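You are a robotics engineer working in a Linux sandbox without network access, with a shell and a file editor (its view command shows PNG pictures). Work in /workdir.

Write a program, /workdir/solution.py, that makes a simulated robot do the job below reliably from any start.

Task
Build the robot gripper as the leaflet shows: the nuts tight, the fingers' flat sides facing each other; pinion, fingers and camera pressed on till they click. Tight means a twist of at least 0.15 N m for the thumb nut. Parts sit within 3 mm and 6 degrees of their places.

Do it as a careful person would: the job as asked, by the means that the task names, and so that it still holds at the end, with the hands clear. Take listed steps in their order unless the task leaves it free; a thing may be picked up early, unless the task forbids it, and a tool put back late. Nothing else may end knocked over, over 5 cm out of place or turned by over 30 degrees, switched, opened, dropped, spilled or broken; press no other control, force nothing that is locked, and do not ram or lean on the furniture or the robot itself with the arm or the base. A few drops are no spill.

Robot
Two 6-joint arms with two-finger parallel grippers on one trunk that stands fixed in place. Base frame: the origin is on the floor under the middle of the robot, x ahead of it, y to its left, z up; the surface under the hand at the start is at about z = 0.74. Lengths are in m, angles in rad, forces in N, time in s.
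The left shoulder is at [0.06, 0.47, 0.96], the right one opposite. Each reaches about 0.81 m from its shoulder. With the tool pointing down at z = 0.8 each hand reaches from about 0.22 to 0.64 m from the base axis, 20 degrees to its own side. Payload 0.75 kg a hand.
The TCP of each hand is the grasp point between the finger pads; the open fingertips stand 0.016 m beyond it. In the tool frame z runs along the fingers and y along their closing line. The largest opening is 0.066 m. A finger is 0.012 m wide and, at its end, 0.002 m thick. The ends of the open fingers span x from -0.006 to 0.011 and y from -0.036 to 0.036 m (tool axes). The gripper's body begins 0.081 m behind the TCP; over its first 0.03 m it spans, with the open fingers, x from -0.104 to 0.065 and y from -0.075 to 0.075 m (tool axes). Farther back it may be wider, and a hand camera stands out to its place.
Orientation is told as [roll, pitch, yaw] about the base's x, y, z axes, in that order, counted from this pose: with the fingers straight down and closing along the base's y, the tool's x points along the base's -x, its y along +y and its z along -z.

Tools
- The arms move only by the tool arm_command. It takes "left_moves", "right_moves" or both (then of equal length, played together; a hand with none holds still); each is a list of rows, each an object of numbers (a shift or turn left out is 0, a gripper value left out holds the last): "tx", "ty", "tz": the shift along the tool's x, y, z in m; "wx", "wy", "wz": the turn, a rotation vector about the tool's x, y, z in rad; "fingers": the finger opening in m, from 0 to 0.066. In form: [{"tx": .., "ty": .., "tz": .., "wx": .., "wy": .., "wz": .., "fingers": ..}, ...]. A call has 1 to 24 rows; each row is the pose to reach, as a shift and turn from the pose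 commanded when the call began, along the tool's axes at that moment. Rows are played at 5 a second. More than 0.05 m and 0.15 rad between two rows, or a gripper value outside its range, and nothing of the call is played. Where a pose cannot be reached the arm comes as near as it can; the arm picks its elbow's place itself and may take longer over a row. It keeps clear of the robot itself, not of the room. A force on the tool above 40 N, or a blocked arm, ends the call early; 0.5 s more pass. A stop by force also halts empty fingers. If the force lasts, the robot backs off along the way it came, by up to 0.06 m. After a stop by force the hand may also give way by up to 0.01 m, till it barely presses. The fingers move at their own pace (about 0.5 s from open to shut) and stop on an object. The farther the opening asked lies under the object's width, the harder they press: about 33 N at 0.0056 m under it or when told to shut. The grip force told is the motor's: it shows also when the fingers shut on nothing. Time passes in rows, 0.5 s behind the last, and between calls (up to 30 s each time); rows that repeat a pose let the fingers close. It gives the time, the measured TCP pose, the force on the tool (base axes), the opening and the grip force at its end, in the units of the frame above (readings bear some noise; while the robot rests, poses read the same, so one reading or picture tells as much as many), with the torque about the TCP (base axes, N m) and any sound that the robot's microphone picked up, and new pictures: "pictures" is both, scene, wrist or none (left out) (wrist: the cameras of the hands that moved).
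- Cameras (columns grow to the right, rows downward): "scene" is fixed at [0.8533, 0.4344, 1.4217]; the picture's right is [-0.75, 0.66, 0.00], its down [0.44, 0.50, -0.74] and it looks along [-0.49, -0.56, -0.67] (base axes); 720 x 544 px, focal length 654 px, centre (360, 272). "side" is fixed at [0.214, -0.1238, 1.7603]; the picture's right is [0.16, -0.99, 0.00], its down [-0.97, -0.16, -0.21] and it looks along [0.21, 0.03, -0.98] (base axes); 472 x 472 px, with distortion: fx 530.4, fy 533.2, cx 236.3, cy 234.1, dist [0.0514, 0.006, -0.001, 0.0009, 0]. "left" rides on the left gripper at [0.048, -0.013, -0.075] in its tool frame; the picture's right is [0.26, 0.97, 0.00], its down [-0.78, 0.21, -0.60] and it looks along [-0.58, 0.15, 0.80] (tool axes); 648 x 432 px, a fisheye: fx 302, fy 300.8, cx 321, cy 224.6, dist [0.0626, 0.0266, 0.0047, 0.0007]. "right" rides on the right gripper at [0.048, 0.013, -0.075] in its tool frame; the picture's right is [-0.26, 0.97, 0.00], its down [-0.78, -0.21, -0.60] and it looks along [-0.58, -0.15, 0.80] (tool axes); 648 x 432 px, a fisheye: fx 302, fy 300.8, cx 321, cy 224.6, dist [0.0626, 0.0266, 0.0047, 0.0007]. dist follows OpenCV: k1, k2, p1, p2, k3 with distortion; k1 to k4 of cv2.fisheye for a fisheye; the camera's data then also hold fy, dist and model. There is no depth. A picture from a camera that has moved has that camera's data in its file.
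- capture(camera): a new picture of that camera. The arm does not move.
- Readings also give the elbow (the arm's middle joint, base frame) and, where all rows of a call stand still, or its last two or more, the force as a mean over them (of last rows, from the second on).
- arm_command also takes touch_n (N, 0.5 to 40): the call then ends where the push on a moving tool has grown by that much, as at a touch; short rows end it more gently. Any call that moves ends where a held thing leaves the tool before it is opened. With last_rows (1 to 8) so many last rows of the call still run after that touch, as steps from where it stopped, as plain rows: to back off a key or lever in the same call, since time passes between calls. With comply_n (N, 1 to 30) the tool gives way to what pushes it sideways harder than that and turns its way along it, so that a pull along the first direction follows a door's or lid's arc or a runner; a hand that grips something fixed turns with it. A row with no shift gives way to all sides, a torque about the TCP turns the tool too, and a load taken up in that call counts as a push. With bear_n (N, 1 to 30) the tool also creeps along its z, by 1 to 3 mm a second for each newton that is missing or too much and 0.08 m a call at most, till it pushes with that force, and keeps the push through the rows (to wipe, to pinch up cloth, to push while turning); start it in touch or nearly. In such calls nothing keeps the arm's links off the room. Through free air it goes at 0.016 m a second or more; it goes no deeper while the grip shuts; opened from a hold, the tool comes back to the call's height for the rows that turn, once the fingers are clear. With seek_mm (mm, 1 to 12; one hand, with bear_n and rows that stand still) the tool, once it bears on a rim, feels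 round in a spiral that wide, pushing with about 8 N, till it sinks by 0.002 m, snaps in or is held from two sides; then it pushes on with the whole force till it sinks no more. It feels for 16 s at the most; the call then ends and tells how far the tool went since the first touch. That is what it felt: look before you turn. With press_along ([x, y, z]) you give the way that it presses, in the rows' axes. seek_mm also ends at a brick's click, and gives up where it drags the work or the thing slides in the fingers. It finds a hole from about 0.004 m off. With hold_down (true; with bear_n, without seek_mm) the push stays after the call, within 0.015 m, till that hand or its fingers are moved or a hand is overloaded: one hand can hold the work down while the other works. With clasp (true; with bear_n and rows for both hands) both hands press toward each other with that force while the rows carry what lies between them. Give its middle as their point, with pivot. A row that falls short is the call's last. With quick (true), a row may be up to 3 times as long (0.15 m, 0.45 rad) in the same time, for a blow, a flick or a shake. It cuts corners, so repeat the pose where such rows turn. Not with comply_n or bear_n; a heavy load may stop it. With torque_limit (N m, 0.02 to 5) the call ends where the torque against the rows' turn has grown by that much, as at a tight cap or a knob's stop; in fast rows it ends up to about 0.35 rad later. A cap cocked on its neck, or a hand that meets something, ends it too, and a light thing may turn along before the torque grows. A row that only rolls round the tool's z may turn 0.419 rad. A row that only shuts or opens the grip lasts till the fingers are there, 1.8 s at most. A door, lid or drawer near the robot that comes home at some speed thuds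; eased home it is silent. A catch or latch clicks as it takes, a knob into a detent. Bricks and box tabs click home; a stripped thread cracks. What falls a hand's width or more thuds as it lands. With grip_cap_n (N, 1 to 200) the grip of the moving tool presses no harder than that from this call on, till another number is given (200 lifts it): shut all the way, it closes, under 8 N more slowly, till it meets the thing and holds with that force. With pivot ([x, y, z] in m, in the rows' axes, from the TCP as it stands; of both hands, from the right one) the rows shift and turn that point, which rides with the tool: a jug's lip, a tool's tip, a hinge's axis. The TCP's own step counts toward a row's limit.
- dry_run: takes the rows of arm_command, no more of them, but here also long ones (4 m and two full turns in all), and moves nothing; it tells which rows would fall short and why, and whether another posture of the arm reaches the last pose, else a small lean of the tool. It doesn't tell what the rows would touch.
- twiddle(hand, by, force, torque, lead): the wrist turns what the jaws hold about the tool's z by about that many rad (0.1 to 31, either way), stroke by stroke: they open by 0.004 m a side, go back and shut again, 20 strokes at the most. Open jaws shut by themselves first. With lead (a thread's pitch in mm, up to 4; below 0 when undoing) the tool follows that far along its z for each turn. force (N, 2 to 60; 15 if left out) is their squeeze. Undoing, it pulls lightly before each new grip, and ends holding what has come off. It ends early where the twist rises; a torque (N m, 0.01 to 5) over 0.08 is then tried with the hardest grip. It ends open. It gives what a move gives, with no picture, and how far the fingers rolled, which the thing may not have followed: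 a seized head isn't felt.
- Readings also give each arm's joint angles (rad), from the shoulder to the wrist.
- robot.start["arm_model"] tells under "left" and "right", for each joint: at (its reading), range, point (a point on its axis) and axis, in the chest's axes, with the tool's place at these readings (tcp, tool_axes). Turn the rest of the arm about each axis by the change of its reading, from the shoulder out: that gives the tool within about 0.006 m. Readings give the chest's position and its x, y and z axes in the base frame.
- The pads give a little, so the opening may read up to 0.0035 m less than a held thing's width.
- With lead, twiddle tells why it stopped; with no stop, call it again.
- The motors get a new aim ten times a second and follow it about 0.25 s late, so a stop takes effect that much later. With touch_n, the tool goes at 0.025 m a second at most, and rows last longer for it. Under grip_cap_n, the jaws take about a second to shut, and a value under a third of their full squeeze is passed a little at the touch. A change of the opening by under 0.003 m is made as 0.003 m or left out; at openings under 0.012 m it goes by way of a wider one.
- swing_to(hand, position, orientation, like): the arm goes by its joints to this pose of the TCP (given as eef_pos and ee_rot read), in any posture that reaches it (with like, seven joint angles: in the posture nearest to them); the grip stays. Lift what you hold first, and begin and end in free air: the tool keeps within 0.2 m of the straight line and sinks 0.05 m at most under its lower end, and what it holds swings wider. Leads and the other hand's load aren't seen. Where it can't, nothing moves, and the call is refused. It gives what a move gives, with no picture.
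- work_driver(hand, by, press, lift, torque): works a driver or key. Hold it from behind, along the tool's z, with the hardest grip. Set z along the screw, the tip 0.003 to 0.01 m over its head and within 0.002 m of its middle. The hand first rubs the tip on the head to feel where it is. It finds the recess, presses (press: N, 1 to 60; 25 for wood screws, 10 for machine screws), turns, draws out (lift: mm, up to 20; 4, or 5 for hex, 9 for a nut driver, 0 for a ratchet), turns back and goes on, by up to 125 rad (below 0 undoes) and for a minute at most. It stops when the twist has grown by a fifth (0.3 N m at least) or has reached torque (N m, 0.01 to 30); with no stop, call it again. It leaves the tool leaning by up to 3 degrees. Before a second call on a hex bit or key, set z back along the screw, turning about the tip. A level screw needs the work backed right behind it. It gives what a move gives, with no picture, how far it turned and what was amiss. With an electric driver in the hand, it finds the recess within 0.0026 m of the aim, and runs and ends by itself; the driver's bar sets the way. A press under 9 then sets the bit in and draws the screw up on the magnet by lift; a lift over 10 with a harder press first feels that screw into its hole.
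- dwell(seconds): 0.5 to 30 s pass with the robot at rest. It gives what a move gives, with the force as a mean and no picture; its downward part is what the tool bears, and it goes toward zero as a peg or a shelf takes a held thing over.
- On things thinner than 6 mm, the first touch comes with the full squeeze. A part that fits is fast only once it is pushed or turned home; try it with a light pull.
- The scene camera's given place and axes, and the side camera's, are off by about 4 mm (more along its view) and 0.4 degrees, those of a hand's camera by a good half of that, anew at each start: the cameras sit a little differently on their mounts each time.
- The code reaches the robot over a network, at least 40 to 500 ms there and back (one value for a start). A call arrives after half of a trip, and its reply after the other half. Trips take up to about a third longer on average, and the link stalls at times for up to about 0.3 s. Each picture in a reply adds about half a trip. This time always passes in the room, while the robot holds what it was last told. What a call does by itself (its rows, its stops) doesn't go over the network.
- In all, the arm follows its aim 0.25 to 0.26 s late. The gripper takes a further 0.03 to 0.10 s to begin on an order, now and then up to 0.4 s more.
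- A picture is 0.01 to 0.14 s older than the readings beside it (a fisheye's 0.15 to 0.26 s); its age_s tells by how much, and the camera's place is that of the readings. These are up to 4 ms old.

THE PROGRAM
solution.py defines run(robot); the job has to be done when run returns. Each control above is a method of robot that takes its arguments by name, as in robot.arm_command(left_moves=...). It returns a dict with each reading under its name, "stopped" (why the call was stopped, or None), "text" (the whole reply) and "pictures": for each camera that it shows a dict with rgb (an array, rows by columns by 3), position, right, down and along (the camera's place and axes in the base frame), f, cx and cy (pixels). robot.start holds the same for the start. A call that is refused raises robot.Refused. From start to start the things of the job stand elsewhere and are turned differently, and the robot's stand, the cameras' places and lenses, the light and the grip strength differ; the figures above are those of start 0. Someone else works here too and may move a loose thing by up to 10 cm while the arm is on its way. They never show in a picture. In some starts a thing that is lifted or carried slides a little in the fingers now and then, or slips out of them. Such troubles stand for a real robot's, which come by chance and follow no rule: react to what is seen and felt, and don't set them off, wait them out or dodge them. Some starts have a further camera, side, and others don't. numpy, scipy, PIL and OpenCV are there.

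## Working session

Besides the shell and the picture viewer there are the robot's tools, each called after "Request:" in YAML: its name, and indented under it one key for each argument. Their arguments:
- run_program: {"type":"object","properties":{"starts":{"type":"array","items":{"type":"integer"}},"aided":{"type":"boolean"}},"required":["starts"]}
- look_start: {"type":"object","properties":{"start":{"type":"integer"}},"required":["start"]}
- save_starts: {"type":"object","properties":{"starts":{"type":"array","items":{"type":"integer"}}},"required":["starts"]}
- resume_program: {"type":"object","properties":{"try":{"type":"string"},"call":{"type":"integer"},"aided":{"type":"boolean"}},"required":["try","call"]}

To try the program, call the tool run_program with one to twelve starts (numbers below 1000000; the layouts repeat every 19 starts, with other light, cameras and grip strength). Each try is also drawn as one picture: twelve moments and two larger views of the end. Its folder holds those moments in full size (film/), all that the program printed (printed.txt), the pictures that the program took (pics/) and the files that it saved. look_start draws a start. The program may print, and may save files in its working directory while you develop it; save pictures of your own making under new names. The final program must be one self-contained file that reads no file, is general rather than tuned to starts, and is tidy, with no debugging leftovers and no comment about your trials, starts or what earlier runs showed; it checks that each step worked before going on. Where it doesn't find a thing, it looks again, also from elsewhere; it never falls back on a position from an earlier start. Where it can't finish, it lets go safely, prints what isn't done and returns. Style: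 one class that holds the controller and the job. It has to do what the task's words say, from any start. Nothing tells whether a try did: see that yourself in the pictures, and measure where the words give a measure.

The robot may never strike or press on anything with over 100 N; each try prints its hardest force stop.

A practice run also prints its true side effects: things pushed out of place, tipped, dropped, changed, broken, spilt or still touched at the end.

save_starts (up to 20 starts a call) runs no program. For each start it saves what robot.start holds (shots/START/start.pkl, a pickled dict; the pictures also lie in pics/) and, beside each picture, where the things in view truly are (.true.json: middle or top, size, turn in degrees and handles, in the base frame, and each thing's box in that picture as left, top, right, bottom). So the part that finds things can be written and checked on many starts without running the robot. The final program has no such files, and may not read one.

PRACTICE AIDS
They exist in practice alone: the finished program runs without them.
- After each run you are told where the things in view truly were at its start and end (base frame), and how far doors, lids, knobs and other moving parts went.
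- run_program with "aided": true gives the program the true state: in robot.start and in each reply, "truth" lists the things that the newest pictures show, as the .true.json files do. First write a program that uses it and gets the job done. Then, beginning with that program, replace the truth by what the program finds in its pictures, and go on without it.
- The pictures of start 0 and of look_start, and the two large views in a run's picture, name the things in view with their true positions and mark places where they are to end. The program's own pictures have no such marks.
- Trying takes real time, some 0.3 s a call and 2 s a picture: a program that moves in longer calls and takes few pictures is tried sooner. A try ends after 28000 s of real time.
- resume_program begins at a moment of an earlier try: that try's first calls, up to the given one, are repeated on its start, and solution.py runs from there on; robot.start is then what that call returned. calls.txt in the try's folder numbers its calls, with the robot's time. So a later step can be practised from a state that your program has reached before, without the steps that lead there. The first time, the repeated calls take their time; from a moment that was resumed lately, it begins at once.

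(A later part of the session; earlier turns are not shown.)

```bash
cd /workdir; python dev/build.py tmp/final.py; cat tmp/stub.py; cat dev/exp.py
```

```text
unused attr None
2316 lines; longest 137 over 130: [898, 1275, 1295, 1353, 1527, 1698]
import sys; sys.path.insert(0,'/workdir/dev')
from exp import *
def run(robot):
    c=Dev(Proxy(robot)); guarded(c,c.run)
import sys; sys.path.insert(0,'/workdir/dev')
from dbg import *
import dbg,traceback,resource
cv2.setNumThreads(1)
Top=[v for v in vars(dbg._top).values() if isinstance(v,type) and issubclass(v,Core)]; Top=max(Top,key=lambda c:len(c.__mro__))
class Proxy:
    def __init__(s,r,n=0): s.r,s.n,s.start,s.Refused=r,n,r.start,r.Refused
    def __getattr__(s,k):
        f=getattr(s.r,k)
        def g(*a,**kw):
            s.n+=1
            try: r=f(*a,**kw)
            except s.Refused as e: open('calls.log','a').write('%d %s REFUSED %s\n'%(s.n,k,e)); raise
            if 'text' in r:
                t=[l for l in r['text'].split('\n') if l and not l.startswith(('left_','right_','chest','time_s','right joints allow','left joints allow'))]
                open('calls.log','a').write('%d %.1f %s %s\n'%(s.n,r.get('time_s',0),k,t or ''))
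            return r
        return g
def r1(x,k=1e3): return (np.asarray(x)*k).round(1)
class Dev(Top):
    pic=0; hp=0
    def hand_view(s,arm,picture=None):
        v=Top.hand_view(s,arm,picture); v.rgb=np.asarray(s.reply['pictures'][arm.name]['rgb']); return v
    def shot(s,tag,view,groups,camera=None,**k):
        s.pic+=1
        try: cv2.imwrite('%03d_%s.jpg'%(s.pic,tag),overlay(view,groups,camera,**k)[...,::-1],[1,88])
        except Exception as e: s.say('no shot',e)
        return '#%d'%s.pic
    def say(s,*a):
        t=' '.join(str(x) for x in ('[%d %.0f]'%(s.robot.n,s.reply['time_s']),*a)); open('log.txt','a').write(t+'\n')
    def heard(s):
        return sorted(set(l[:70] for l in s.reply['text'].split('\n') if l and not l.startswith(('left_','right_','chest','time','stops so far','right joints allow','left joints allow','Pictures','pictures')))) or ''
    def rel(s,p): return (move(inverse(s.base)@p.pose,p.kind.shape.middle)*1e3).round()
    def asm(s,b): return [(sh,b@N) for sh,N in s.assembly()]
    def lg(s,arm): return ((s.lag(arm)-leads(arm,arm.q)[0])*1e3).round().astype(int)
    def note(s,tag,*a):
        if tag=='inspect': v,p,r=a; s.say(tag,p.kind.name,'%.2f rival %.2f tilt %.0f'%(p.score,r,np.degrees(np.arccos(np.clip(p.pose[2,2],-1,1)))),s.rel(p),s.shot(tag,v,[[(p.kind.shape,p.pose)]]))
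        elif tag=='anchor': s.say(tag,a[0].name,a[0].anchored,s.lg(a[0]))
        elif tag=='base': s.say(tag,'%.2f %d'%(a[1].support,a[1].count))
        elif tag=='geometry': s.geo='rms %.2f'%np.sqrt(np.mean(a[1]**2))
        elif tag=='survey': s.say(tag,len(a[0]))
        elif tag=='ready': s.say(tag,s.geo,pr(s.base).round(1),len(s.parts),[(p.kind.name,round(p.score,2)) for p in s.parts if p.score<0.75]); s.save('ready')
        elif tag=='open end': s.say(tag,'%.2f'%a[1],a[2])
        elif tag=='move': p,P=a; s.say('MOVE',p.kind.name,P.arm.name,'final' if P.final else 'down',[round(np.degrees(np.arccos(min(1,-(M@P.grip)[2,2])))) for M in (p.pose,P.place)],'elbow',[round(backward(P.arm.shoulder,M@P.grip)[2],2) for M in (p.pose,P.place)],'w %.0f'%(P.width*1e3),r1(move(P.grip,PADS)))
        elif tag=='hover': v,f,p=a; s.say(tag,'%.2f'%f.score,pr(inverse(p.pose)@f.pose).round(1),s.shot(tag,v,[[(f.kind.shape,f.pose)]]))
        elif tag=='down': s.say(tag,pr(inverse(a[1])@a[0].tool).round(1))
        elif tag=='shut': s.say(tag,a[0].name,pr(inverse(a[1])@a[0].tool).round(1),'open %.1f of %.1f'%(a[0].opening*1e3,a[2].width*1e3),s.reply[a[0].name+'_grip_force'])
        elif tag=='hold': v,arm,f=a; c=contrast(v,arm.mount,arm.load.kind.shape,f.pose,arm.load.kind.colour); s.say(' ',tag,'sup %.2f n %d in %.2f'%(f.support,f.count,c.inside),pr(inverse(arm.load.hold)@f.pose).round(1),s.shot(tag,v,[[(arm.load.kind.shape,f.pose)]],arm.mount))
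        elif tag=='assembly':
            v,f,g=a; L=v.arm.load; s.last_asm=f.support
            s.say(' ',tag,'sup %.2f n %d'%(f.support,f.count),pr(inverse(s.base)@f.pose).round(1),s.shot(tag,v,[s.asm(f.pose)]+([[(L.kind.shape,v.tool@L.hold)]] if L else [])))
        elif tag=='slider': v,b,k,f,B,y,cn,sm=a; s.say(' ',tag,k,'y %.0f fill %.0f/%d sup %.2f n %d'%(y*1e3,sm,cn,f.support,f.count),r1(move(f.pose,PEG*(1,k,1))-PEG*(1,k,1)),r1(turn_vector(f.pose[:3,:3]),57.3),s.shot(tag,v,[[(sh,b@f.pose@N) for sh,N in B]]))
        elif tag=='try': job,e,arm,aside=a; s.say('TRY',job.step.name,job.landings,r1(e[:2]),'aim',r1(aside),'z %.1f'%((e[2]-job.step.depth)*1e3),r1(e[3:],57.3),'enc %.1f'%(arm.tool[2,3]*1e3),'Fz',arm.force[2],'bias',r1(job.bias[:3]),s.heard())
        elif tag=='sink': s.say('SINK','left %.1f'%(a[2]*1e3),'F',a[1].force,s.lg(a[1]),s.heard())
        elif tag=='press': s.say('PRESS',a[2],'dz %.1f'%(a[3]*1e3),'F',a[1].force,s.heard())
        elif tag=='home': job,e,arm=a; s.say('HOME',r1(e[:3]),r1(e[3:],57.3),'F',arm.force,'snap' in s.sounds)
        elif tag=='nudge': s.say('NUDGE',a[0].name,r1(a[1]),'ahead',r1(a[2]),'open',r1(a[0].opening),s.heard())
        elif tag=='started': s.say('STARTED',r1(a[1][:3]),a[2],s.heard())
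        elif tag=='turned': s.say(' ',tag,(a[1] or '')[:60],'twist %.2f'%a[2],s.lg(a[0]),a[0].force,s.reply[a[0].name+'_wrist_torque'])
        elif tag=='creep': s.say(' ',tag,a[1],'twist %.2f'%a[2],'q5 %.3f'%a[0].q[5],s.lg(a[0]),s.reply[a[0].name+'_wrist_torque'],'%.1f'%(a[0].opening*1e3),s.heard())
        elif tag=='stroke': st,arm,d,n,tight=a; s.say('STROKE',arm.name,'tilt %.0f'%np.degrees(np.arccos(min(1,-arm.tool[2,2]))),d,'of',n-1,'turns %.2f'%(st.turned/6.283),tight,'%.1f'%(arm.opening*1e3))
        elif tag=='placed':
            v,p,f,b,fill=a; s.say('PLACED',p.kind.name,'sup %.2f n %d fill %.2f'%(f.support,f.count,fill),r1(move(f.pose,p.kind.shape.middle)-move(p.place,p.kind.shape.middle)),r1(turn_vector(f.pose[:3,:3]@p.goal[:3,:3].T),57.3),s.shot(tag,v,[[(p.kind.shape,b@f.pose)]]))
        elif tag=='fetched': s.save('held%d'%s.no(a[0]))
        elif tag=='trouble':
            s.say('TROUBLE',a[0] if isinstance(a[0],Trouble) else 'EXC '+traceback.format_exc()); s.troubles=getattr(s,'troubles',0)+1
            if s.troubles>s.most_troubles: raise SystemExit
        elif tag=='done': s.say('DONE',s.no(a[0]),a[0].name,'cpu %.0f'%time.process_time(),'mem',resource.getrusage(0).ru_maxrss//1024); s.save('done%d'%s.no(a[0])); s.after(s.no(a[0]))
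        elif tag=='log': s.say(*a)
    most_troubles=8; last=99
    def after(s,i):
        if i>=s.last: raise SystemExit
    def no(s,st): return [x is st for x in s.steps].index(True)
    def save(s,name):
        r,rep=s.robot,s.reply; s.robot=None; s.reply={k:v for k,v in rep.items() if k!='pictures'}
        G={k:v.grips for k,v in s.kit.items()}
        for k in s.kit.values(): k.grips=None
        pickle.dump((r.n,s.__dict__),open('ck_%s.pkl'%name,'wb')); s.robot,s.reply=r,rep; s.say('ck',name,r.n)
        for k,v in s.kit.items(): v.grips=G[k]
def restore(robot,path,cls=Dev):
    n,d=pickle.load(open(path,'rb')); c=cls.__new__(cls); c.__dict__.update(d); c.robot=Proxy(robot,n)
    for k,v in make_kit().items(): c.kit[k].__dict__.update(v.__dict__)
    for a,b in zip(c.steps,steps_of_leaflet()): a.depth=b.depth; a.number=b.number; a.__dict__.setdefault('doubts',0); a.__dict__.setdefault('turned',0)
    c.base_shape,c.base_red=base_shape(); c.fixtures=fixture_shapes(); c.trouble=None
    c.troubles=0
    for p in c.parts: p.__dict__.setdefault('handy',False); p.__dict__.setdefault('sure',0)
    if 'time_s' in robot.start: c.take_readings(robot.start)
    return c
def load_ck(path):
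    n,d=pickle.load(open(path,'rb')); c=Dev.__new__(Dev); c.__dict__.update(d); return c
def guarded(c,f):
    try: f()
    except SystemExit: pass
    except Exception: c.say('CRASH',traceback.format_exc()); print('CRASH',traceback.format_exc()[-300:])
    print('done',sum(s.done for s in c.steps),'troubles',getattr(c,'troubles',0),'calls',c.robot.n,'time %.0f'%c.reply['time_s'])

def go_on(c):
    def f():
        for arm in c.arms:
            if arm.load and arm.load.job:
                try: c.finish_part(arm,arm.load.job)
                except Trouble as e: c.note('trouble',e); c.persist(c.recover)
        c.finish(c.build())
    guarded(c,f)
```

```bash
cd /workdir; nproc; free -g | head -2; cat /tmp/t10.py; timeout 500 python /tmp/t10.py 2>&1 | tail -15
```

```text
2
               total        used        free      shared  buff/cache   available
Mem:               3           0           2           0           1           3
import sys; sys.path.insert(0,'/workdir/dev')
from off import *
class Smoke(Top):
    def note(s,*a):
        if a[0] in('log','started'): print(a[0],a[-1])
    def drive(s,arm,aims,**k): arm.q=np.array(aims[-1])-leads(arm,aims[-1])[0]; arm.tool=forward(arm.shoulder,arm.q); arm.read=arm.aim=forward(arm.shoulder,arm.q-arm.zero); s.n+=1; arm.opening=max(k.get('fingers') or 0,0.02) if k.get('fingers') is not None else arm.opening; assert s.n<150
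    def send(s,arm,aims,**k): s.drive(arm,aims)
    def hand_view(s,arm,picture=None): return Top.hand_view(s,arm,s.P)
    def observe(s,arm,job): s.check_hold(arm,s.hand_view(arm)); job.base=shift((0.004,0,0))@s.b0; return s.misplacement(arm,job)
for k in (7,13):
    f='/workdir/runs/037_start37/ck_held%d.pkl'%k
    c=restore(Rec(start={},Refused=Exception),f,Smoke); c.n=0; c.b0=c.base; arm=[a for a in c.arms if a.load][0]; n=c.robot.n
    J=[x for m in range(n-3,n+60) for x in glob.glob(os.path.dirname(f)+'/pics/%03d_%s.json'%(m,arm.name))]; j=min(J,key=lambda x:np.linalg.norm(json.load(open(x))['position']-move(arm.read,arm.mount[:3,3]))); c.P=json.load(open(j)); c.P['rgb']=cv2.imread(j[:-5]+'.png')[...,::-1].copy()
    job=arm.load.job
    try:
        if k==13:
            h=arm.load.hold; c.learn_from_rim(arm,job,job.step.depth+0.004); print(r1((arm.tool@arm.load.hold-arm.tool@h)[:3,3])); arm.load.hold=h
        c.finish_part(arm,job); print('ok',c.n)
        if k==7:
            c.sight_part=lambda *a:(True,True); c.tighten(job.step)
    except (Trouble,AssertionError) as e: print('trouble',repr(e),c.n)
log [4. 0. 0.]
started 6
ok 7
trouble Trouble('the hand met something beside the nut') 9
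[-1.1  0.3 -4.5]
log [4. 0. 0.]
trouble Trouble('the pad cannot reach its place as it is held') 1
```

```bash
cd /workdir; sed -n 1,700p tmp/final.py
```

```text
"""Builds the robot gripper of the leaflet with two arms.

The base serves as a calibration target for the arms and their cameras. The loose parts are found by their colours
and edges, turned over on the mat where no single grip takes them to their place, and fitted under the hand camera.
Every step is checked by sight, sound or twist, and taken again if it did not work.
"""
import itertools
from types import SimpleNamespace as Rec
import cv2
import numpy as np
from scipy.optimize import least_squares
from scipy.spatial import ConvexHull
from scipy.spatial.transform import Rotation

MM = 0.001
UP = np.array([0.0, 0.0, 1.0])


# ---------------------------------------------------------------- rigid motions

def unit(v):
    v = np.asarray(v, float)
    return v / (np.linalg.norm(v, axis=-1, keepdims=True) + 1e-12)


def turn(w):
    """Rotation matrix of a rotation vector."""
    return cv2.Rodrigues(np.array(w, float))[0]


def turn_vector(R):
    return Rotation.from_matrix(R).as_rotvec()


def angle_of(R):
    return float(np.arccos(np.clip((np.trace(R[:3, :3]) - 1) / 2, -1, 1)))


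def rot_x(a):
    return turn([a, 0, 0])


def rot_y(a):
    return turn([0, a, 0])


def rot_z(a):
    return turn([0, 0, a])


def pose(R=None, p=None):
    M = np.eye(4)
    if R is not None:
        M[:3, :3] = R
    if p is not None:
        M[:3, 3] = p
    return M


def shift(p):
    return pose(None, p)


def inverse(M):
    return np.linalg.inv(M)


def move(M, points):
    return np.asarray(points) @ M[:3, :3].T + M[:3, 3]


def twist(x):
    """Pose of a six-vector: shift, then rotation vector."""
    return pose(turn(x[3:6]), x[:3])


def twist_of(M):
    return np.r_[M[:3, 3], turn_vector(M[:3, :3])]


# ---------------------------------------------------------------- cameras

def lens_of(picture):
    return Rec(f=np.array([picture['f'], picture.get('fy', picture['f'])]),
               c=np.array([picture['cx'], picture['cy']]),
               k=np.array(picture.get('dist', np.zeros(5)), float),
               fisheye=picture.get('model') == 'fisheye')


def place_of(picture):
    u, _, vt = np.linalg.svd(np.array([picture['right'], picture['down'], picture['along']], float).T)
    return pose(u @ vt, picture['position'])


def project(lens, points):
    """Pixels of points given in the camera's axes."""
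    x, y, z, k = points[..., 0], points[..., 1], points[..., 2], lens.k
    if lens.fisheye:
        r = np.hypot(x, y) + 1e-12
        t = np.arctan2(r, z)
        s = t * t
        g = t * (1 + s * (k[0] + s * (k[1] + s * (k[2] + s * k[3])))) / r
        return np.stack([x * g, y * g], -1) * lens.f + lens.c
    z = np.maximum(z, 1e-3)
    x, y = x / z, y / z
    s = x * x + y * y
    g = 1 + s * (k[0] + s * (k[1] + s * k[4]))
    return np.stack([x * g + 2 * k[2] * x * y + k[3] * (s + 2 * x * x),
                     y * g + k[2] * (s + 2 * y * y) + 2 * k[3] * x * y], -1) * lens.f + lens.c


def rays(lens, pixels):
    """Unit rays, in the camera's axes, through pixels."""
    q, k = (np.asarray(pixels, float) - lens.c) / lens.f, lens.k
    if lens.fisheye:
        d = np.linalg.norm(q, axis=-1) + 1e-12
        t = d.copy()
        for _ in range(6):
            s = t * t
            t = t - ((t * (1 + s * (k[0] + s * (k[1] + s * (k[2] + s * k[3])))) - d)
                     / (1 + s * (3 * k[0] + s * (5 * k[1] + s * (7 * k[2] + s * 9 * k[3])))))
        return np.concatenate([q * (np.sin(t) / d)[..., None], np.cos(t)[..., None]], -1)
    v = np.concatenate([q, np.ones(q.shape[:-1] + (1,))], -1)
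    for _ in range(6):
        v[..., :2] += q - (project(lens, v) - lens.c) / lens.f
    return unit(v)


def pixel_jacobian(lens, points):
    """Pixels, and their derivatives by the points (n, 2, 3)."""
    px = project(lens, points)
    return px, np.stack([(project(lens, points + 1e-6 * e) - px) * 1e6 for e in np.eye(3)], -1)


def sample(image, px):
    """Bilinear samples of an image at an (n, m, 2) array of pixels."""
    return cv2.remap(image, px.astype(np.float32), None, cv2.INTER_LINEAR, borderMode=cv2.BORDER_REPLICATE)


# ---------------------------------------------------------------- shapes (given in mm, kept in m)

def outline(x0, x1, y0, y1, z, r=0.0):
    """A rectangle at height z, with corners rounded by r."""
    corners = [(x1 - r, y1 - r), (x0 + r, y1 - r), (x0 + r, y0 + r), (x1 - r, y0 + r)]
    arc = np.linspace(0, np.pi / 2, 5) if r else [0.0]
    return np.array([(x + r * np.cos(a + i * np.pi / 2), y + r * np.sin(a + i * np.pi / 2), z)
                     for i, (x, y) in enumerate(corners) for a in arc])


def circle(x, y, z, r, n=24):
    a = np.arange(n) * 2 * np.pi / n
    r = r * 2 / (1 + np.cos(np.pi / n))
    return np.stack([x + r * np.cos(a), y + r * np.sin(a), np.full(n, float(z))], -1)


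def block(x0, x1, y0, y1, z0, z1, r=0.0):
    return outline(x0, x1, y0, y1, z0, r), outline(x0, x1, y0, y1, z1, r)


def rod(x, y, r, z0, z1, r1=None):
    return circle(x, y, z0, r), circle(x, y, z1, r if r1 is None else r1)


def frame(outer, inner, z0, z1):
    """Four walls between two rectangles (x0, x1, y0, y1)."""
    (a, b, c, d), (e, f, g, h) = outer, inner
    return [block(a, e, c, d, z0, z1), block(f, b, c, d, z0, z1),
            block(a, b, c, g, z0, z1), block(a, b, h, d, z0, z1)]


def depth_in(shape, points):
    """How far points lie inside a shape; outside, minus a lower bound of their distance."""
    h = points @ shape.normals.T - shape.offsets
    return -np.maximum.reduceat(h, shape.starts, axis=-1).min(-1)


def make_shape(solids, rings=(), step=1.0, colours=()):
    """A body of convex solids (bottom and top polygon each), with points along all its edges.

    rings are rims of holes: (polygon, sign of the z normal of the face they lie in).
    colours: the body's main colour, then others that it shows or may be taken for."""
    vertices, normals, offsets, starts, edges = [], [], [], [], []
    for low, high in solids:
        n, first = len(low), len(vertices)
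        vertices += [*low, *high]
        side = unit(np.cross(np.roll(low, -1, 0) - low + np.roll(high, -1, 0) - high,
                             high - low + np.roll(high - low, -1, 0)))
        starts.append(len(normals))
        normals += [*side, -UP, UP]
        offsets += [*(side * low).sum(1), -low[0, 2], high[0, 2]]
        for i in range(n):
            j = (i + 1) % n
            edges += [(first + i, first + j, side[i], -UP, 0), (first + n + i, first + n + j, side[i], UP, 0),
                      (first + i, first + n + i, side[i], side[i - 1], int(side[i] @ side[i - 1] > 0.9))]
    for ring, sign in rings:
        n, first = len(ring), len(vertices)
        vertices += [*ring]
        edges += [(first + i, first + (i + 1) % n, sign * UP, sign * UP, 2) for i in range(n)]
    V = np.array(vertices) * MM
    shape = Rec(corners=np.vstack([np.vstack(s) for s in solids]) * MM, normals=np.array(normals),
                offsets=np.array(offsets) * MM, starts=np.array(starts), colours=colours)
    ends = np.cumsum([0] + [2 * len(low) for low, _ in solids])
    shape.slices = [slice(i, j) for i, j in zip(ends, ends[1:])]
    low, high = shape.corners.min(0), shape.corners.max(0)
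    shape.low, shape.high = low, high
    shape.middle, shape.radius = (low + high) / 2, np.linalg.norm(high - low) / 2
    a, b, n1, n2, kind = (np.array(column) for column in zip(*edges))
    count = np.maximum(1, np.round(np.linalg.norm(V[b] - V[a], axis=1) / (step * MM))).astype(int)
    edge = np.repeat(np.arange(len(a)), count)
    along = np.concatenate([(np.arange(c) + 0.5) / c for c in count])[:, None]
    a, b, n1, n2, kind = a[edge], b[edge], n1[edge], n2[edge], kind[edge]
    P = V[a] * (1 - along) + V[b] * along
    inside = sum(depth_in(shape, P + 0.05 * MM * (i * n1 + j * n2)) > 0 for i in (-1, 1) for j in (-1, 1))
    keep = (kind == 2) | np.where(kind == 1, depth_in(shape, P + 0.05 * MM * (n1 + n2)) < 0, inside % 2 == 1)
    keep[np.setdiff1d(np.flatnonzero(keep), np.flatnonzero(keep)[
        np.unique(np.round(P[keep] / (0.3 * step * MM)), axis=0, return_index=True)[1]])] = False
    shape.points, shape.tangents = P[keep], unit(V[b] - V[a])[keep]
    shape.n1, shape.n2, shape.kind, shape.edge = n1[keep], n2[keep], kind[keep], edge[keep]
    shape.convex = (inside == 1)[keep] | (shape.kind == 1)
    return shape


def entry(shape, eye, ways, skin=0.0):
    """In multiples of some ways, how far from an eye they meet a shape (all in its axes); infinite where they miss."""
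    out = np.full(len(ways), np.inf, np.float32)
    near = np.linalg.norm(np.cross(unit(ways), shape.middle - eye), axis=1) < shape.radius + abs(skin)
    if near.any():
        slope = (ways[near] @ shape.normals.T).astype(np.float32)
        slope[np.abs(slope) < 1e-9] = 1e-9
        t = (shape.offsets - skin - shape.normals @ eye).astype(np.float32) / slope
        enter = np.maximum.reduceat(np.where(slope < 0, t, np.float32(0)), shape.starts, axis=1)
        leave = np.minimum.reduceat(np.where(slope > 0, t, np.float32(np.inf)), shape.starts, axis=1)
        out[near] = np.where(enter < leave, enter, np.inf).min(1)
    return out


def entries(things, eye, ways):
    """The same for each of some (shape, pose)."""
    return np.array([entry(shape, (eye - M[:3, 3]) @ M[:3, :3], ways @ M[:3, :3]) for shape, M in things])


def blocked(shape, eye, points, skin=0.15 * MM):
    """Which points the shape hides from the eye (all in the shape's axes)."""
    return entry(shape, eye, points - eye, skin) < 1


# ---------------------------------------------------------------- pictures

MAT_COLOUR = np.array([150, 180, 205], np.float32)


def make_view(picture):
    """A picture with its lens and place; covers are (shape, pose in the camera's axes, margin) of what hides it."""
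    image = cv2.GaussianBlur(np.asarray(picture['rgb']).astype(np.float32), (0, 0), 0.7)
    return Rec(image=image, lens=lens_of(picture), camera=place_of(picture), gain=np.ones(3, np.float32),
               covers=[], arm=None)


def in_picture(view, points):
    """Pixels of points given in the camera's axes, and which of them lie in the picture."""
    px = project(view.lens, points)
    h, w = view.image.shape[:2]
    inside = (points[..., 2] > 0.01) & (px > 3).all(-1) & (px < (w - 4, h - 4)).all(-1)
    if view.lens.fisheye:
        inside &= np.linalg.norm(px - view.lens.c, axis=-1) < 0.54 * w
    return px, inside


def likeness(rgb, colour):
    """From -1 to 1: how well balanced pixels match one of the kit's colours."""
    logs = np.log(rgb + 8)
    u, v, light = logs[..., 0] - logs[..., 1], logs[..., 2] - logs[..., 1], rgb.max(-1)
    tests = {
        'red': lambda: [(u - 0.55) / 0.25, (v + 0.55) / 0.2],
        'blue': lambda: [(v - 0.4) / 0.12],
        'yellow': lambda: [(-v - 0.9 * u - 0.32) / 0.1, (0.36 - 0.15 * v - u) / 0.08],
        'orange': lambda: [(u - 0.34 + 0.15 * v) / 0.08, (-v - 0.35) / 0.15],
        'black': lambda: [(np.maximum(58, 118 - 190 * np.abs(u - v)) - light) / 15, (0.4 - np.abs(u)) / 0.1],
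        'grey': lambda: [(np.clip(300 - 1300 * np.abs(u - v + 0.04), 58, 165) - light) / 15, (0.3 - np.abs(u)) / 0.1],
        'white': lambda: [(light - 90) / 20, (u - v + 0.14) / 0.07, (0.28 - u + v) / 0.07],
        'mat': lambda: [(light - 100) / 20, (v - u - 0.17) / 0.06, (0.55 - v + u) / 0.1],
    }
    return np.clip(np.minimum.reduce(tests[colour]()), -1, 1).astype(np.float32)


def seen_edges(view, shape, M, covers):
    """Indices of the edge points that a view shows of a shape at M; poses are in the camera's axes."""
    eye = inverse(M)[:3, 3]
    d = unit(eye - shape.points)
    f1, f2 = (d * shape.n1).sum(1), (d * shape.n2).sum(1)
    facing = np.where(shape.kind == 1, f1 * f2 < 0, np.maximum(f1, f2) > 0.03)
    i = np.flatnonzero(facing | ~shape.convex & (shape.kind == 0))
    i = i[in_picture(view, move(M, shape.points[i]))[1]]
    for other, N, margin in covers:
        back = inverse(N)
        i = i[~blocked(other, back[:3, 3], move(back @ M, shape.points[i]), -margin)]
    return i[~blocked(shape, eye, shape.points[i])]


def contour_sides(shape, eye, i):
    """For edge points on a shape's contour the direction out of it, for the others zero."""
    across = unit(np.cross(shape.tangents[i], shape.points[i] - eye))
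    hit = [blocked(shape, eye, eye + 3 * (shape.points[i] + s * 0.5 * MM * across - eye), 0) for s in (-1, 1)]
    return across * (hit[0].astype(float) - hit[1])[:, None]


def edge_lines(view, points, tangents):
    """Pixels of edge points (camera's axes), the edges' normals there, and the pixels gained along them per metre."""
    px, J = pixel_jacobian(view.lens, points)
    t = unit(np.einsum('nij,nj->ni', J, tangents))
    normal = np.stack([-t[:, 1], t[:, 0]], -1)
    return px, normal, np.einsum('ni,nij->nj', normal, J)


def edge_offsets(view, px, normal, edge, sigma):
    """For each point the offset of the picture's likeliest edge along its normal, and that edge's strength."""
    reach = np.ceil(2.5 * sigma)
    s = np.arange(-reach - 1, reach + 1.01, 0.5)
    colours = sample(view.image, px[:, None] + normal[:, None] * s[None, :, None]) * view.gain
    level = colours.mean(-1)[:, 2:-2]
    colours = (colours / 128) ** 1.4 * 91
    slope = colours[:, 2:] - colours[:, :-2]
    total, count = slope.copy(), np.ones(len(px))
    for k in (1, 2):
        same = edge[k:] == edge[:-k]
        total[k:][same] += slope[:-k][same]
        total[:-k][same] += slope[k:][same]
        count[k:] += same
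        count[:-k] += same
    g = np.sqrt((total ** 2).sum(-1)) / count[:, None]
    left, mid, right, s = g[:, :-2], g[:, 1:-1], g[:, 2:], s[2:-2]
    strength = mid ** 2 / (mid ** 2 + 0.4 * (level + 10) * (level / 128 + 0.01) ** 0.8)
    merit = np.where((mid >= left) & (mid > right), strength * np.exp(-0.5 * (s / sigma) ** 2), 0)
    rows, best = np.arange(len(px)), merit.argmax(1)
    a, b, c = left[rows, best], mid[rows, best], right[rows, best]
    offset = s[best] + 0.25 * np.clip((c - a) / np.maximum(2 * b - a - c, 1e-6), -1, 1)
    return offset, np.where(merit[rows, best] > 0, strength[rows, best], 0)


def colour_offsets(view, px, outward, colour, sigma):
    """For each contour point the offset outward at which the colour ends, and how sharply it does."""
    reach = int(np.ceil(2 * sigma))
    s = np.arange(-reach - 3, reach + 3.01)
    like = likeness(sample(view.image, px[:, None] + outward[:, None] * s[None, :, None]) * view.gain, colour)
    step = (like[:, :-5] + like[:, 1:-4] + like[:, 2:-3] - like[:, 3:-2] - like[:, 4:-1] - like[:, 5:]) / 6
    s = s[2:-3] + 0.5
    best = (step * np.exp(-0.25 * (s / sigma) ** 2)).argmax(1)
    return s[best], np.clip(step[np.arange(len(px)), best], 0, 1)


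def nudged(M, x, about):
    """A pose shifted by x[:3] and turned by x[3:] about a point."""
    R = turn(x[3:])
    return pose(R, about + x[:3] - R @ about) @ M


def fit(bodies, M, sights, spread, sigmas, colour=None, others=()):
< truncated lines 358-449 >
...d(likes[shown].sum())
    return np.array(counts), np.array(sums)


def stencil(shape, M, focal, size):
    """A shape's silhouette and a narrow band round it."""
    inner = paint(np.zeros((size, size), np.uint8), shape, M, focal)
    inner = cv2.erode(inner, np.ones((2, 2), np.uint8), anchor=(0, 0)) | cv2.erode(inner, np.ones((2, 2), np.uint8))
    return inner.astype(np.float32), (cv2.dilate(inner, np.ones((7, 7), np.uint8)) - inner).astype(np.float32)


def match_outlines(patch, colour, shape, poses, size):
    """Slide the silhouette of each pose over a patch; gives (contrast, pose turned to its best place)."""
    like = likeness(patch.rgb, colour) * patch.free
    eye, back, found = patch.camera[:3, 3], inverse(patch.camera), []
    for M in poses:
        inner, band = stencil(shape, back @ M, patch.focal, size)
        weights = inner / (inner.sum() + 1) - band / (band.sum() + 1)
        _, best, _, place = cv2.minMaxLoc(cv2.matchTemplate(like, weights, cv2.TM_CCORR))
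        off = (np.array(place) - (len(like) - size) / 2) / patch.focal
        middle = move(M, shape.middle)
        ray = patch.camera[:3, :3] @ np.r_[off, 1]
        found.append((best / 2, M, eye + unit(ray) * np.linalg.norm(middle - eye) - middle))
    return sorted(found, key=lambda item: -item[0])


def contrast(view, camera, shape, M, colour, others=()):
    """From -1 to 1, how well a shape at M fills a blot of its colour; and how much of it is in sight."""
    patch = make_patch(view, camera, move(M, shape.middle), 1.25 * shape.radius, 96, others)
    inner, band = stencil(shape, inverse(patch.camera) @ M, patch.focal, 96)
    like, inner_seen, band_seen = likeness(patch.rgb, colour), inner * patch.free, band * patch.free
    return Rec(inside=(like * inner_seen).sum() / (inner_seen.sum() + 5), seen=inner_seen.sum() / (inner.sum() + 1),
               outside=(like * band_seen).sum() / (band_seen.sum() + 5))


# ---------------------------------------------------------------- the arm

UPPER_ARM, FOREARM, HAND = 0.30594, 0.3, 0.1998
FLANGE = np.array([[0, 0, 1], [0, 1, 0], [-1, 0, 0]], float)
DOWN = np.diag([-1.0, 1.0, -1.0])
WIDEST = 0.066
BENCH_EDGE = np.array([0.135, 0, -0.09])
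PADS = np.array([2.5, 0, 12]) * MM
ARM_SAG, HAND_SAG = np.array([[0, 0.04, 0.032, 0, 0, 0], [0, 0.002, 0, 0.008, 0.0065, 0]])
FRICTION, LOAD_FRICTION = np.array([[0.0024, 0, 0.007, 0.003, 0.0033, 0.0027], [0, 0.029, 0, 0, 0, 0]])
STIFFNESS = np.array([50, 265, 227, 78, 40, 10.0])


def spins(axis, angles):
    """Rotation matrices about a coordinate axis for an array of angles."""
    i, j = (axis + 1) % 3, (axis + 2) % 3
    R = np.zeros(np.shape(angles) + (3, 3))
    R[..., axis, axis] = 1
    R[..., i, i] = R[..., j, j] = np.cos(angles)
    R[..., j, i] = np.sin(angles)
    R[..., i, j] = -R[..., j, i]
    return R


def forward(shoulder, q):
    """Tool poses for joint angles (..., 6)."""
    upper = spins(2, q[..., 0]) @ spins(1, q[..., 1])
    fore = upper @ spins(1, q[..., 2])
    hand = fore @ spins(0, q[..., 3]) @ spins(1, q[..., 4]) @ spins(0, q[..., 5])
    M = np.zeros(q.shape[:-1] + (4, 4))
    M[..., :3, :3] = hand @ FLANGE
    M[..., :3, 3] = shoulder + UPPER_ARM * upper[..., 0] + FOREARM * fore[..., 0] + HAND * hand[..., 0]
    M[..., 3, 3] = 1
    return M


def backward(shoulder, M):
    """Joint angles for tool poses (..., 4, 4); beyond its reach the arm comes out straight."""
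    w = M[..., :3, 3] - HAND * M[..., :3, 2] - shoulder
    d = np.linalg.norm(w, axis=-1)
    waist = np.arctan2(w[..., 1], w[..., 0])
    elbow = np.arccos(np.clip((d * d - UPPER_ARM ** 2 - FOREARM ** 2) / (2 * UPPER_ARM * FOREARM), -1, 1))
    lift = -np.arcsin(w[..., 2] / d) - np.arctan2(FOREARM * np.sin(elbow), UPPER_ARM + FOREARM * np.cos(elbow))
    W = spins(1, -lift - elbow) @ spins(2, -waist) @ M[..., :3, :3] @ FLANGE.T
    return np.stack([waist, lift, elbow, np.arctan2(W[..., 1, 0], -W[..., 2, 0]),
                     np.arccos(np.clip(W[..., 0, 0], -1, 1)), np.arctan2(W[..., 0, 1], W[..., 0, 2])], -1)


def jacobian(shoulder, q, point):
    """Shift of a point that rides with the tool, and the tool's turn, per radian of each joint."""
    M = forward(shoulder, q + np.vstack([np.zeros(6), 1e-6 * np.eye(6)]))
    D = (M[1:] @ inverse(M[0]) - np.eye(4)) * 1e6
    return np.vstack([(D @ np.r_[point, 1])[:, :3].T, D[:, 2, 1], D[:, 0, 2], D[:, 1, 0]])


def leads(arm, q):
    """How far the commands have to lead the joints in a posture: against the arm's weight, and against friction."""
    J = jacobian(arm.shoulder, q, move(forward(arm.shoulder, q), (0, 0, -HAND)))
    hand = np.cross(J[3:].T, forward(arm.shoulder, q)[:3, 2])[:, 2]
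    return ARM_SAG * J[2] + HAND_SAG * hand, FRICTION + LOAD_FRICTION * np.abs(J[2] + 0.1 * hand)


def strain(arm, q):
    """A cost of postures that grows toward the arm's limits and is infinite beyond them."""
    elbow, bend, rolls = q[..., 2], q[..., 4], np.abs(q - arm.zero)[..., [3, 5]]
    allowed = ((elbow > 0.3) & (elbow < 2.6) & (bend > 0.2) & (bend < 2.0) & (rolls[..., 0] < 2.0)
               & (rolls[..., 1] < 2.92) & (np.abs(q[..., 0]) < 1.6) & (q[..., 1] - arm.zero[1] < -0.17))
    cost = sum(np.maximum(0, excess) ** 2 for excess in (
        (0.7 - elbow) * 2.5, (0.55 - elbow) * 7, (0.6 - bend) * 2.5, rolls[..., 1] - 2.5))
    return np.where(allowed, cost, np.inf)


def read_pose(reply, name):
    return pose(Rotation.from_euler('xyz', reply[name + '_ee_rot']).as_matrix() @ DOWN, reply[name + '_eef_pos'])


JAW = make_shape([(outline(-21, 20, 5.4, 24, -38), outline(-1.7, 7.8, 0, 2, 16.3)),
                  (outline(-26, 28, 6.6, 27, -47), outline(-21, 21.5, 5.4, 26, -38)),
                  (outline(-29, 26, 7.5, 28, -60), outline(-26, 28, 6.6, 27, -47)),
                  block(-30, 20, 7.5, 28, -81, -60)], step=2)
PALM = make_shape([block(-32, 32, -75, 75, -130, -81), block(30, 65, -35, 35, -130, -78),
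                   (outline(-112, -30, -26, 26, -130), outline(-104, -30, -26, 26, -92)),
                   block(-28, 28, -30, 30, -225, -130)], step=8)
JAW_EDGES = (np.array([[(-2.05, 0.11, 16.6), (-23.08, 5.89, -42.53)], [(-1.23, -0.04, 17.3), (5.06, 0.12, 17.64)],
                       [(7.77, 2.14, 18.47), (16.78, 19.98, -24.94)], [(2.03, 2.06, -0.98), (8.7, 5.53, -35.36)],
                       [(8.68, 6.01, -40.6), (14.56, 7.1, -47.03)], [(-5.43, 7.29, -54.61), (12.2, 7.73, -54.46)],
                       [(0.2, 2.4, -4.48), (-15.78, 6.73, -49.56)]]) + (0.15, 0, -1.15)) * MM


def jaw_poses(opening):
    return [pose(np.diag([1.0, s, 1.0]), [0, s * opening / 2, 0]) for s in (1, -1)]


def fit_mount(views, told):
    """The hand camera's pose in the tool's axes, from the edges of the open fingers in its pictures."""
    along = np.linspace(0, 1, 14)[:, None, None]
    line = (JAW_EDGES[:, 0] * (1 - along) + JAW_EDGES[:, 1] * along).transpose(1, 0, 2).reshape(-1, 3)
    way = np.repeat(unit(JAW_EDGES[:, 1] - JAW_EDGES[:, 0]), 14, 0)
    points = np.vstack([move(N, line) for N in jaw_poses(WIDEST)])
    tangents = np.vstack([way @ N[:3, :3].T for N in jaw_poses(WIDEST)])
    edge, prior = np.arange(len(points)) // 14, np.diag(1 / np.repeat([0.003, 0.003], 3) ** 2)
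    best = None
    for guess in itertools.product((0, 0.004, -0.004), repeat=3):
        x = np.r_[guess, 0, 0, 0]
        for sigma in (10, 7, 5, 4, 3, 2, 1.5, 1, 1):
            back = inverse(told @ twist(x))
            P, known, pull, support = move(back, points), prior.copy(), -prior @ x, 0
            for view in views:
                px, normal, gain = edge_lines(view, P, tangents @ back[:3, :3].T)
                offset, weight = edge_offsets(view, px, normal, edge, sigma)
                weight = (weight ** (4 if sigma > 3 else 1)) * in_picture(view, P)[1] / (1 + (offset / (0.6 * sigma)) ** 2)
                J = -np.hstack([gain, np.cross(P, gain)])
                known += J.T @ (J * weight[:, None]) / len(views)
                pull += J.T @ (weight * offset) / len(views)
                support += weight.mean() / len(views)
            x = x + np.linalg.solve(known, pull)
        if best is None or support > best.support:
            best = Rec(pose=told @ twist(x), known=known, support=support)
    return best


# ---------------------------------------------------------------- the kit

MAT_TOP, MAT_THICKNESS = 0.75, 0.01
MAT_LOW, MAT_HIGH = np.array([-0.185, -0.36]), np.array([0.115, 0.36])
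WORK_LOW, WORK_HIGH = np.array([-0.21, -0.46]), np.array([0.2, 0.46])
RAIL_TOP = 0.012
STUDS = [(x, y) for x in (22.5, -22.5) for y in (62, -62)]
X, Y = np.eye(3)[:2]
LEVEL_SPREAD, LEANING_SPREAD = (0.004, 0.004, 0.0015, 0.02, 0.02, 0.2), (0.006, 0.006, 0.006, 0.12, 0.12, 0.2)
REGRIP, SLANT_WIDTH = 1.5, 0.016
SLANTS = np.array([(angle, roll, pitch) for roll in (0, 0.1, -0.1, 0.2, -0.2) for pitch in (0, 0.065)
                   for angle in (0, 0.2, -0.2, 0.35, -0.35, 0.5, -0.5, 0.6, -0.6, 0.7, -0.7, 0.8, -0.8)])
PEG, WORKING_PLAY, FINAL_PLAY = np.array([0, 32, 74.5]) * MM, 3.5 * MM, 1.5 * MM
PITCH, NUT_RUN, NUT_GRIP, NUT_OPENING, STROKE_STEP, TIGHT = 0.001, 0.0062, 0.011, 0.031, 0.13, 0.26
NUT_HELD = (0.016, 0.0235)


def base_shape():
    solids = [block(-30, 30, -74, 74, 0, 6, 4), block(-62, -29, -16, 16, 0, 6)]
    solids += frame((-15.4, 15.4, -36.9, 14.9), (-12.4, 12.4, -33.9, 11.9), 6, 18)
    solids += frame((-57.1, -40.8, -10.2, 10.2), (-53.2, -44.7, -6.25, 6.25), 6, 20)
    solids += [rod(x, y, 6, 6, 42) for x, y in STUDS]
    red = make_shape(solids, step=1.5, colours=('red',))
    for x, y in STUDS:
        a, b = np.sign([x, y])
        solids += [rod(x, y, 2.9, 42, 67.4), rod(x, y, 2.9, 67.4, 68.4, 2),
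                   block(*sorted([a * 30.4, a * 38.4]), *sorted([b * 56.4, b * 74.4]), 0, 8),
                   block(*sorted([a * 12.4, a * 38.4]), *sorted([b * 74.4, b * 82.4]), 0, 8)]
    return make_shape(solids, step=1.5, colours=('red', 'white')), red


def fixture_shapes():
    """What is fixed on the mat: the holders of the keepers, the camera and the fingers, and what lies flat."""
    solids = dict(rails=[block(30, 106, y - 4, y + 4, 0, 12) for y in (180, 260)], socket=[block(-24, -6, 309, 331, 0, 14)],
                  pegs=[block(-34.5, -27, y - 3.7, y + 3.7, 0, 8) for y in (-155, -210)],
                  flat=[block(-127, -111, y - 11, y + 11, 0, 1) for y in (-152, -262)] + [block(-180, -162, -67, 67, 0, 0.5)])
    return Rec(**{name: make_shape(own, step=3, colours=('white', 'grey', 'black')) for name, own in solids.items()})


def before_leaflet(points):
    """How far points in the base's axes stay from the leaflet, which leans back behind the middle of the mat."""
    return np.maximum((0.15 - points[..., 0]) * 0.92 + (points[..., 2] + MAT_THICKNESS) * 0.39, np.abs(points[..., 1]) - 0.25)


def part_shapes():
    rim = outline(-30, 30, -74, 74, 0, 4)
    ends = [np.vstack([rim[:10], [[-30, 52, 0], [30, 52, 0]]]), np.vstack([rim[10:], [[30, -52, 0], [-30, -52, 0]]])]
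    track = [block(-30, 30, -74, 74, 0, 4, 4), block(17.3, 30, -53, 53, 4, 15), block(-30, -17.3, -53, 53, 4, 15),
             block(-9, 9, -53, 53, 4, 8)] + [(e + [0, 0, 4], e + [0, 0, 15]) for e in ends]
    track_holes = [(circle(x, y, z, 3.4), s) for x, y in STUDS for z, s in ((15, 1), (0, -1))]
    return {
        'servo': make_shape([block(-11.9, 11.9, -22.4, 22.4, 0, 33.9, 1), rod(0, 11, 4, 33.9, 45), rod(0, 11, 2.9, 45, 50.6)],
                            [(circle(x, y, 34.2, 1.5, 12), 1) for x in (9, -9) for y in (19.5, -19.5)]),
        'track': make_shape(track, track_holes + [(circle(0, 0, 8, 5.3), 1), (circle(0, 0, 0, 5.3), -1)], 1.5),
        'pinion': make_shape([rod(0, 0, 10.35, 0, 6.6), rod(0, 0, 6.35, 6.6, 15.8)], [(circle(0, 0, 0, 3.15), -1)]),
        'rack': make_shape([block(9.3, 17, 0, 62, 0, 10), block(-8, 9.3, 0, 20, 4, 10), block(-8, 8, 0, 20, 10, 18),
                            block(-3.8, 3.8, 5.2, 14.8, 18, 29)]),
        'keeper': make_shape([block(-7.5, 7.5, -74, 74, 0, 4, 3.5)],
                             [(circle(0, y, z, 3.4), s) for y in (62, -62) for z, s in ((4, 1), (0, -1))], 1.5),
        'nut': make_shape([rod(0, 0, 10.7, 4, 16), rod(0, 0, 6.5, 0, 4)],
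                          [(circle(0, 0, 16, 3.1), 1), (circle(0, 0, 0, 3.1), -1)]),
        'finger': make_shape([block(-8, 8, -9, 9, 0, 11.8), (outline(-8, 8, -9, 9, 11.8), outline(-8, 8, -9, -0.1, 48)),
                              block(-5.45, 5.45, -6.9, -2.1, 48, 64.8)], [(outline(-4, 4, -5, 5, 0), -1)]),
        'pad': make_shape([block(-8.8, 8.8, -5.8, 5.8, 0.1, 21.8)]),
        'camera': make_shape([block(-10.75, 10.75, -12.8, 12.8, 11.5, 34.3, 1.2), block(-4, 4, -6, 6, 0, 11.5),
                              rod(0, 0, 6.9, 34.3, 42.9)], [(circle(0, 0, 42.9, 4.6), 1)]),
    }


def make_kit():
    """Each kind of part: its colours, its count, the turns that leave it alike, and its holds.

    A hold is a point (mm), the line along which the fingers close, the width there (mm) and a cost;
    holds that cost 1 or more serve only to move a part on the mat."""
    half, full = [np.eye(3), rot_z(np.pi)], [rot_z(a) for a in np.arange(24) * np.pi / 12]
    dark = ('grey', 'black', 'white')
    kinds = [
        Rec(name='servo', colours=('black',) + dark, count=1, alike=half[:1],
            holds=[((0, y, z), X, 24, abs(y) / 40 + (z - 23) / 20) for y in (-10, 0, 10) for z in (23, 30)]
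            + [((0, 0, 23), Y, 45, 0.1), ((0, 0, 30), Y, 45, 0.5), ((0, -10, 17), UP, 34, 1)]),
        Rec(name='track', colours=('white',), count=1, alike=half,
            holds=[((0, y, z), X, 60, (y / 40) ** 2 + (z - 8) / 12) for y in (-39, -20, 0, 20, 39) for z in (8, 13)]),
        Rec(name='pinion', colours=('orange', 'yellow'), count=1, alike=full,
            holds=[((0, 0, 13), X, 13, 0), ((0, 0, 15.5), X, 13, 0.1), ((0, 0, 5.5), X, 20, 0.9), ((0, 0, 2), X, 20, 1),
                   ((0, 0, 8), UP, 16, 1.5)]),
        Rec(name='rack', colours=('blue',), count=2, alike=half[:1],
            holds=[((0, 10, 13), Y, 20, 0), ((0, 10, 17), Y, 20, 0.3), ((0, 10, 18.5), X, 16, 0.35),
                   ((0, 10, 24), X, 7.6, 0.5), ((0, 10, 24), Y, 9.6, 0.5), ((-5, 10, 11), Y, 20, 0.5), ((6, 10, 8), Y, 20, 1)]
            + [((13.15, y, 7), X, 7.7, 1) for y in (32, 52)] + [((13.15, y, 5), UP, 10, 1) for y in (32, 52)]),
        Rec(name='keeper', colours=('white',), count=2, alike=half + [rot_x(np.pi), rot_y(np.pi)],
            holds=[((0, y, z), X, 15, (y / 60) ** 2 + abs(y) / 300 + cost)
                   for y in (-48, -15, 0, 15, 48) for z, cost in ((3.5, 0), (0.5, 0), (5, 0.3), (-1, 0.3))]),
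        Rec(name='nut', colours=('yellow', 'orange'), count=4, alike=full,
            holds=[((0, 0, 10), X, 21.5, 0), ((0, 0, 14), X, 21.5, 0.4), ((0, 0, 6), X, 21.5, 1), ((0, 0, 8), UP, 16, 1.5)]),
        Rec(name='finger', colours=('red',), count=2, alike=half[:1],
            holds=[((0, -3, z), X, 16, abs(z - 25) / 40) for z in (8, 15, 25, 35, 44)]
```

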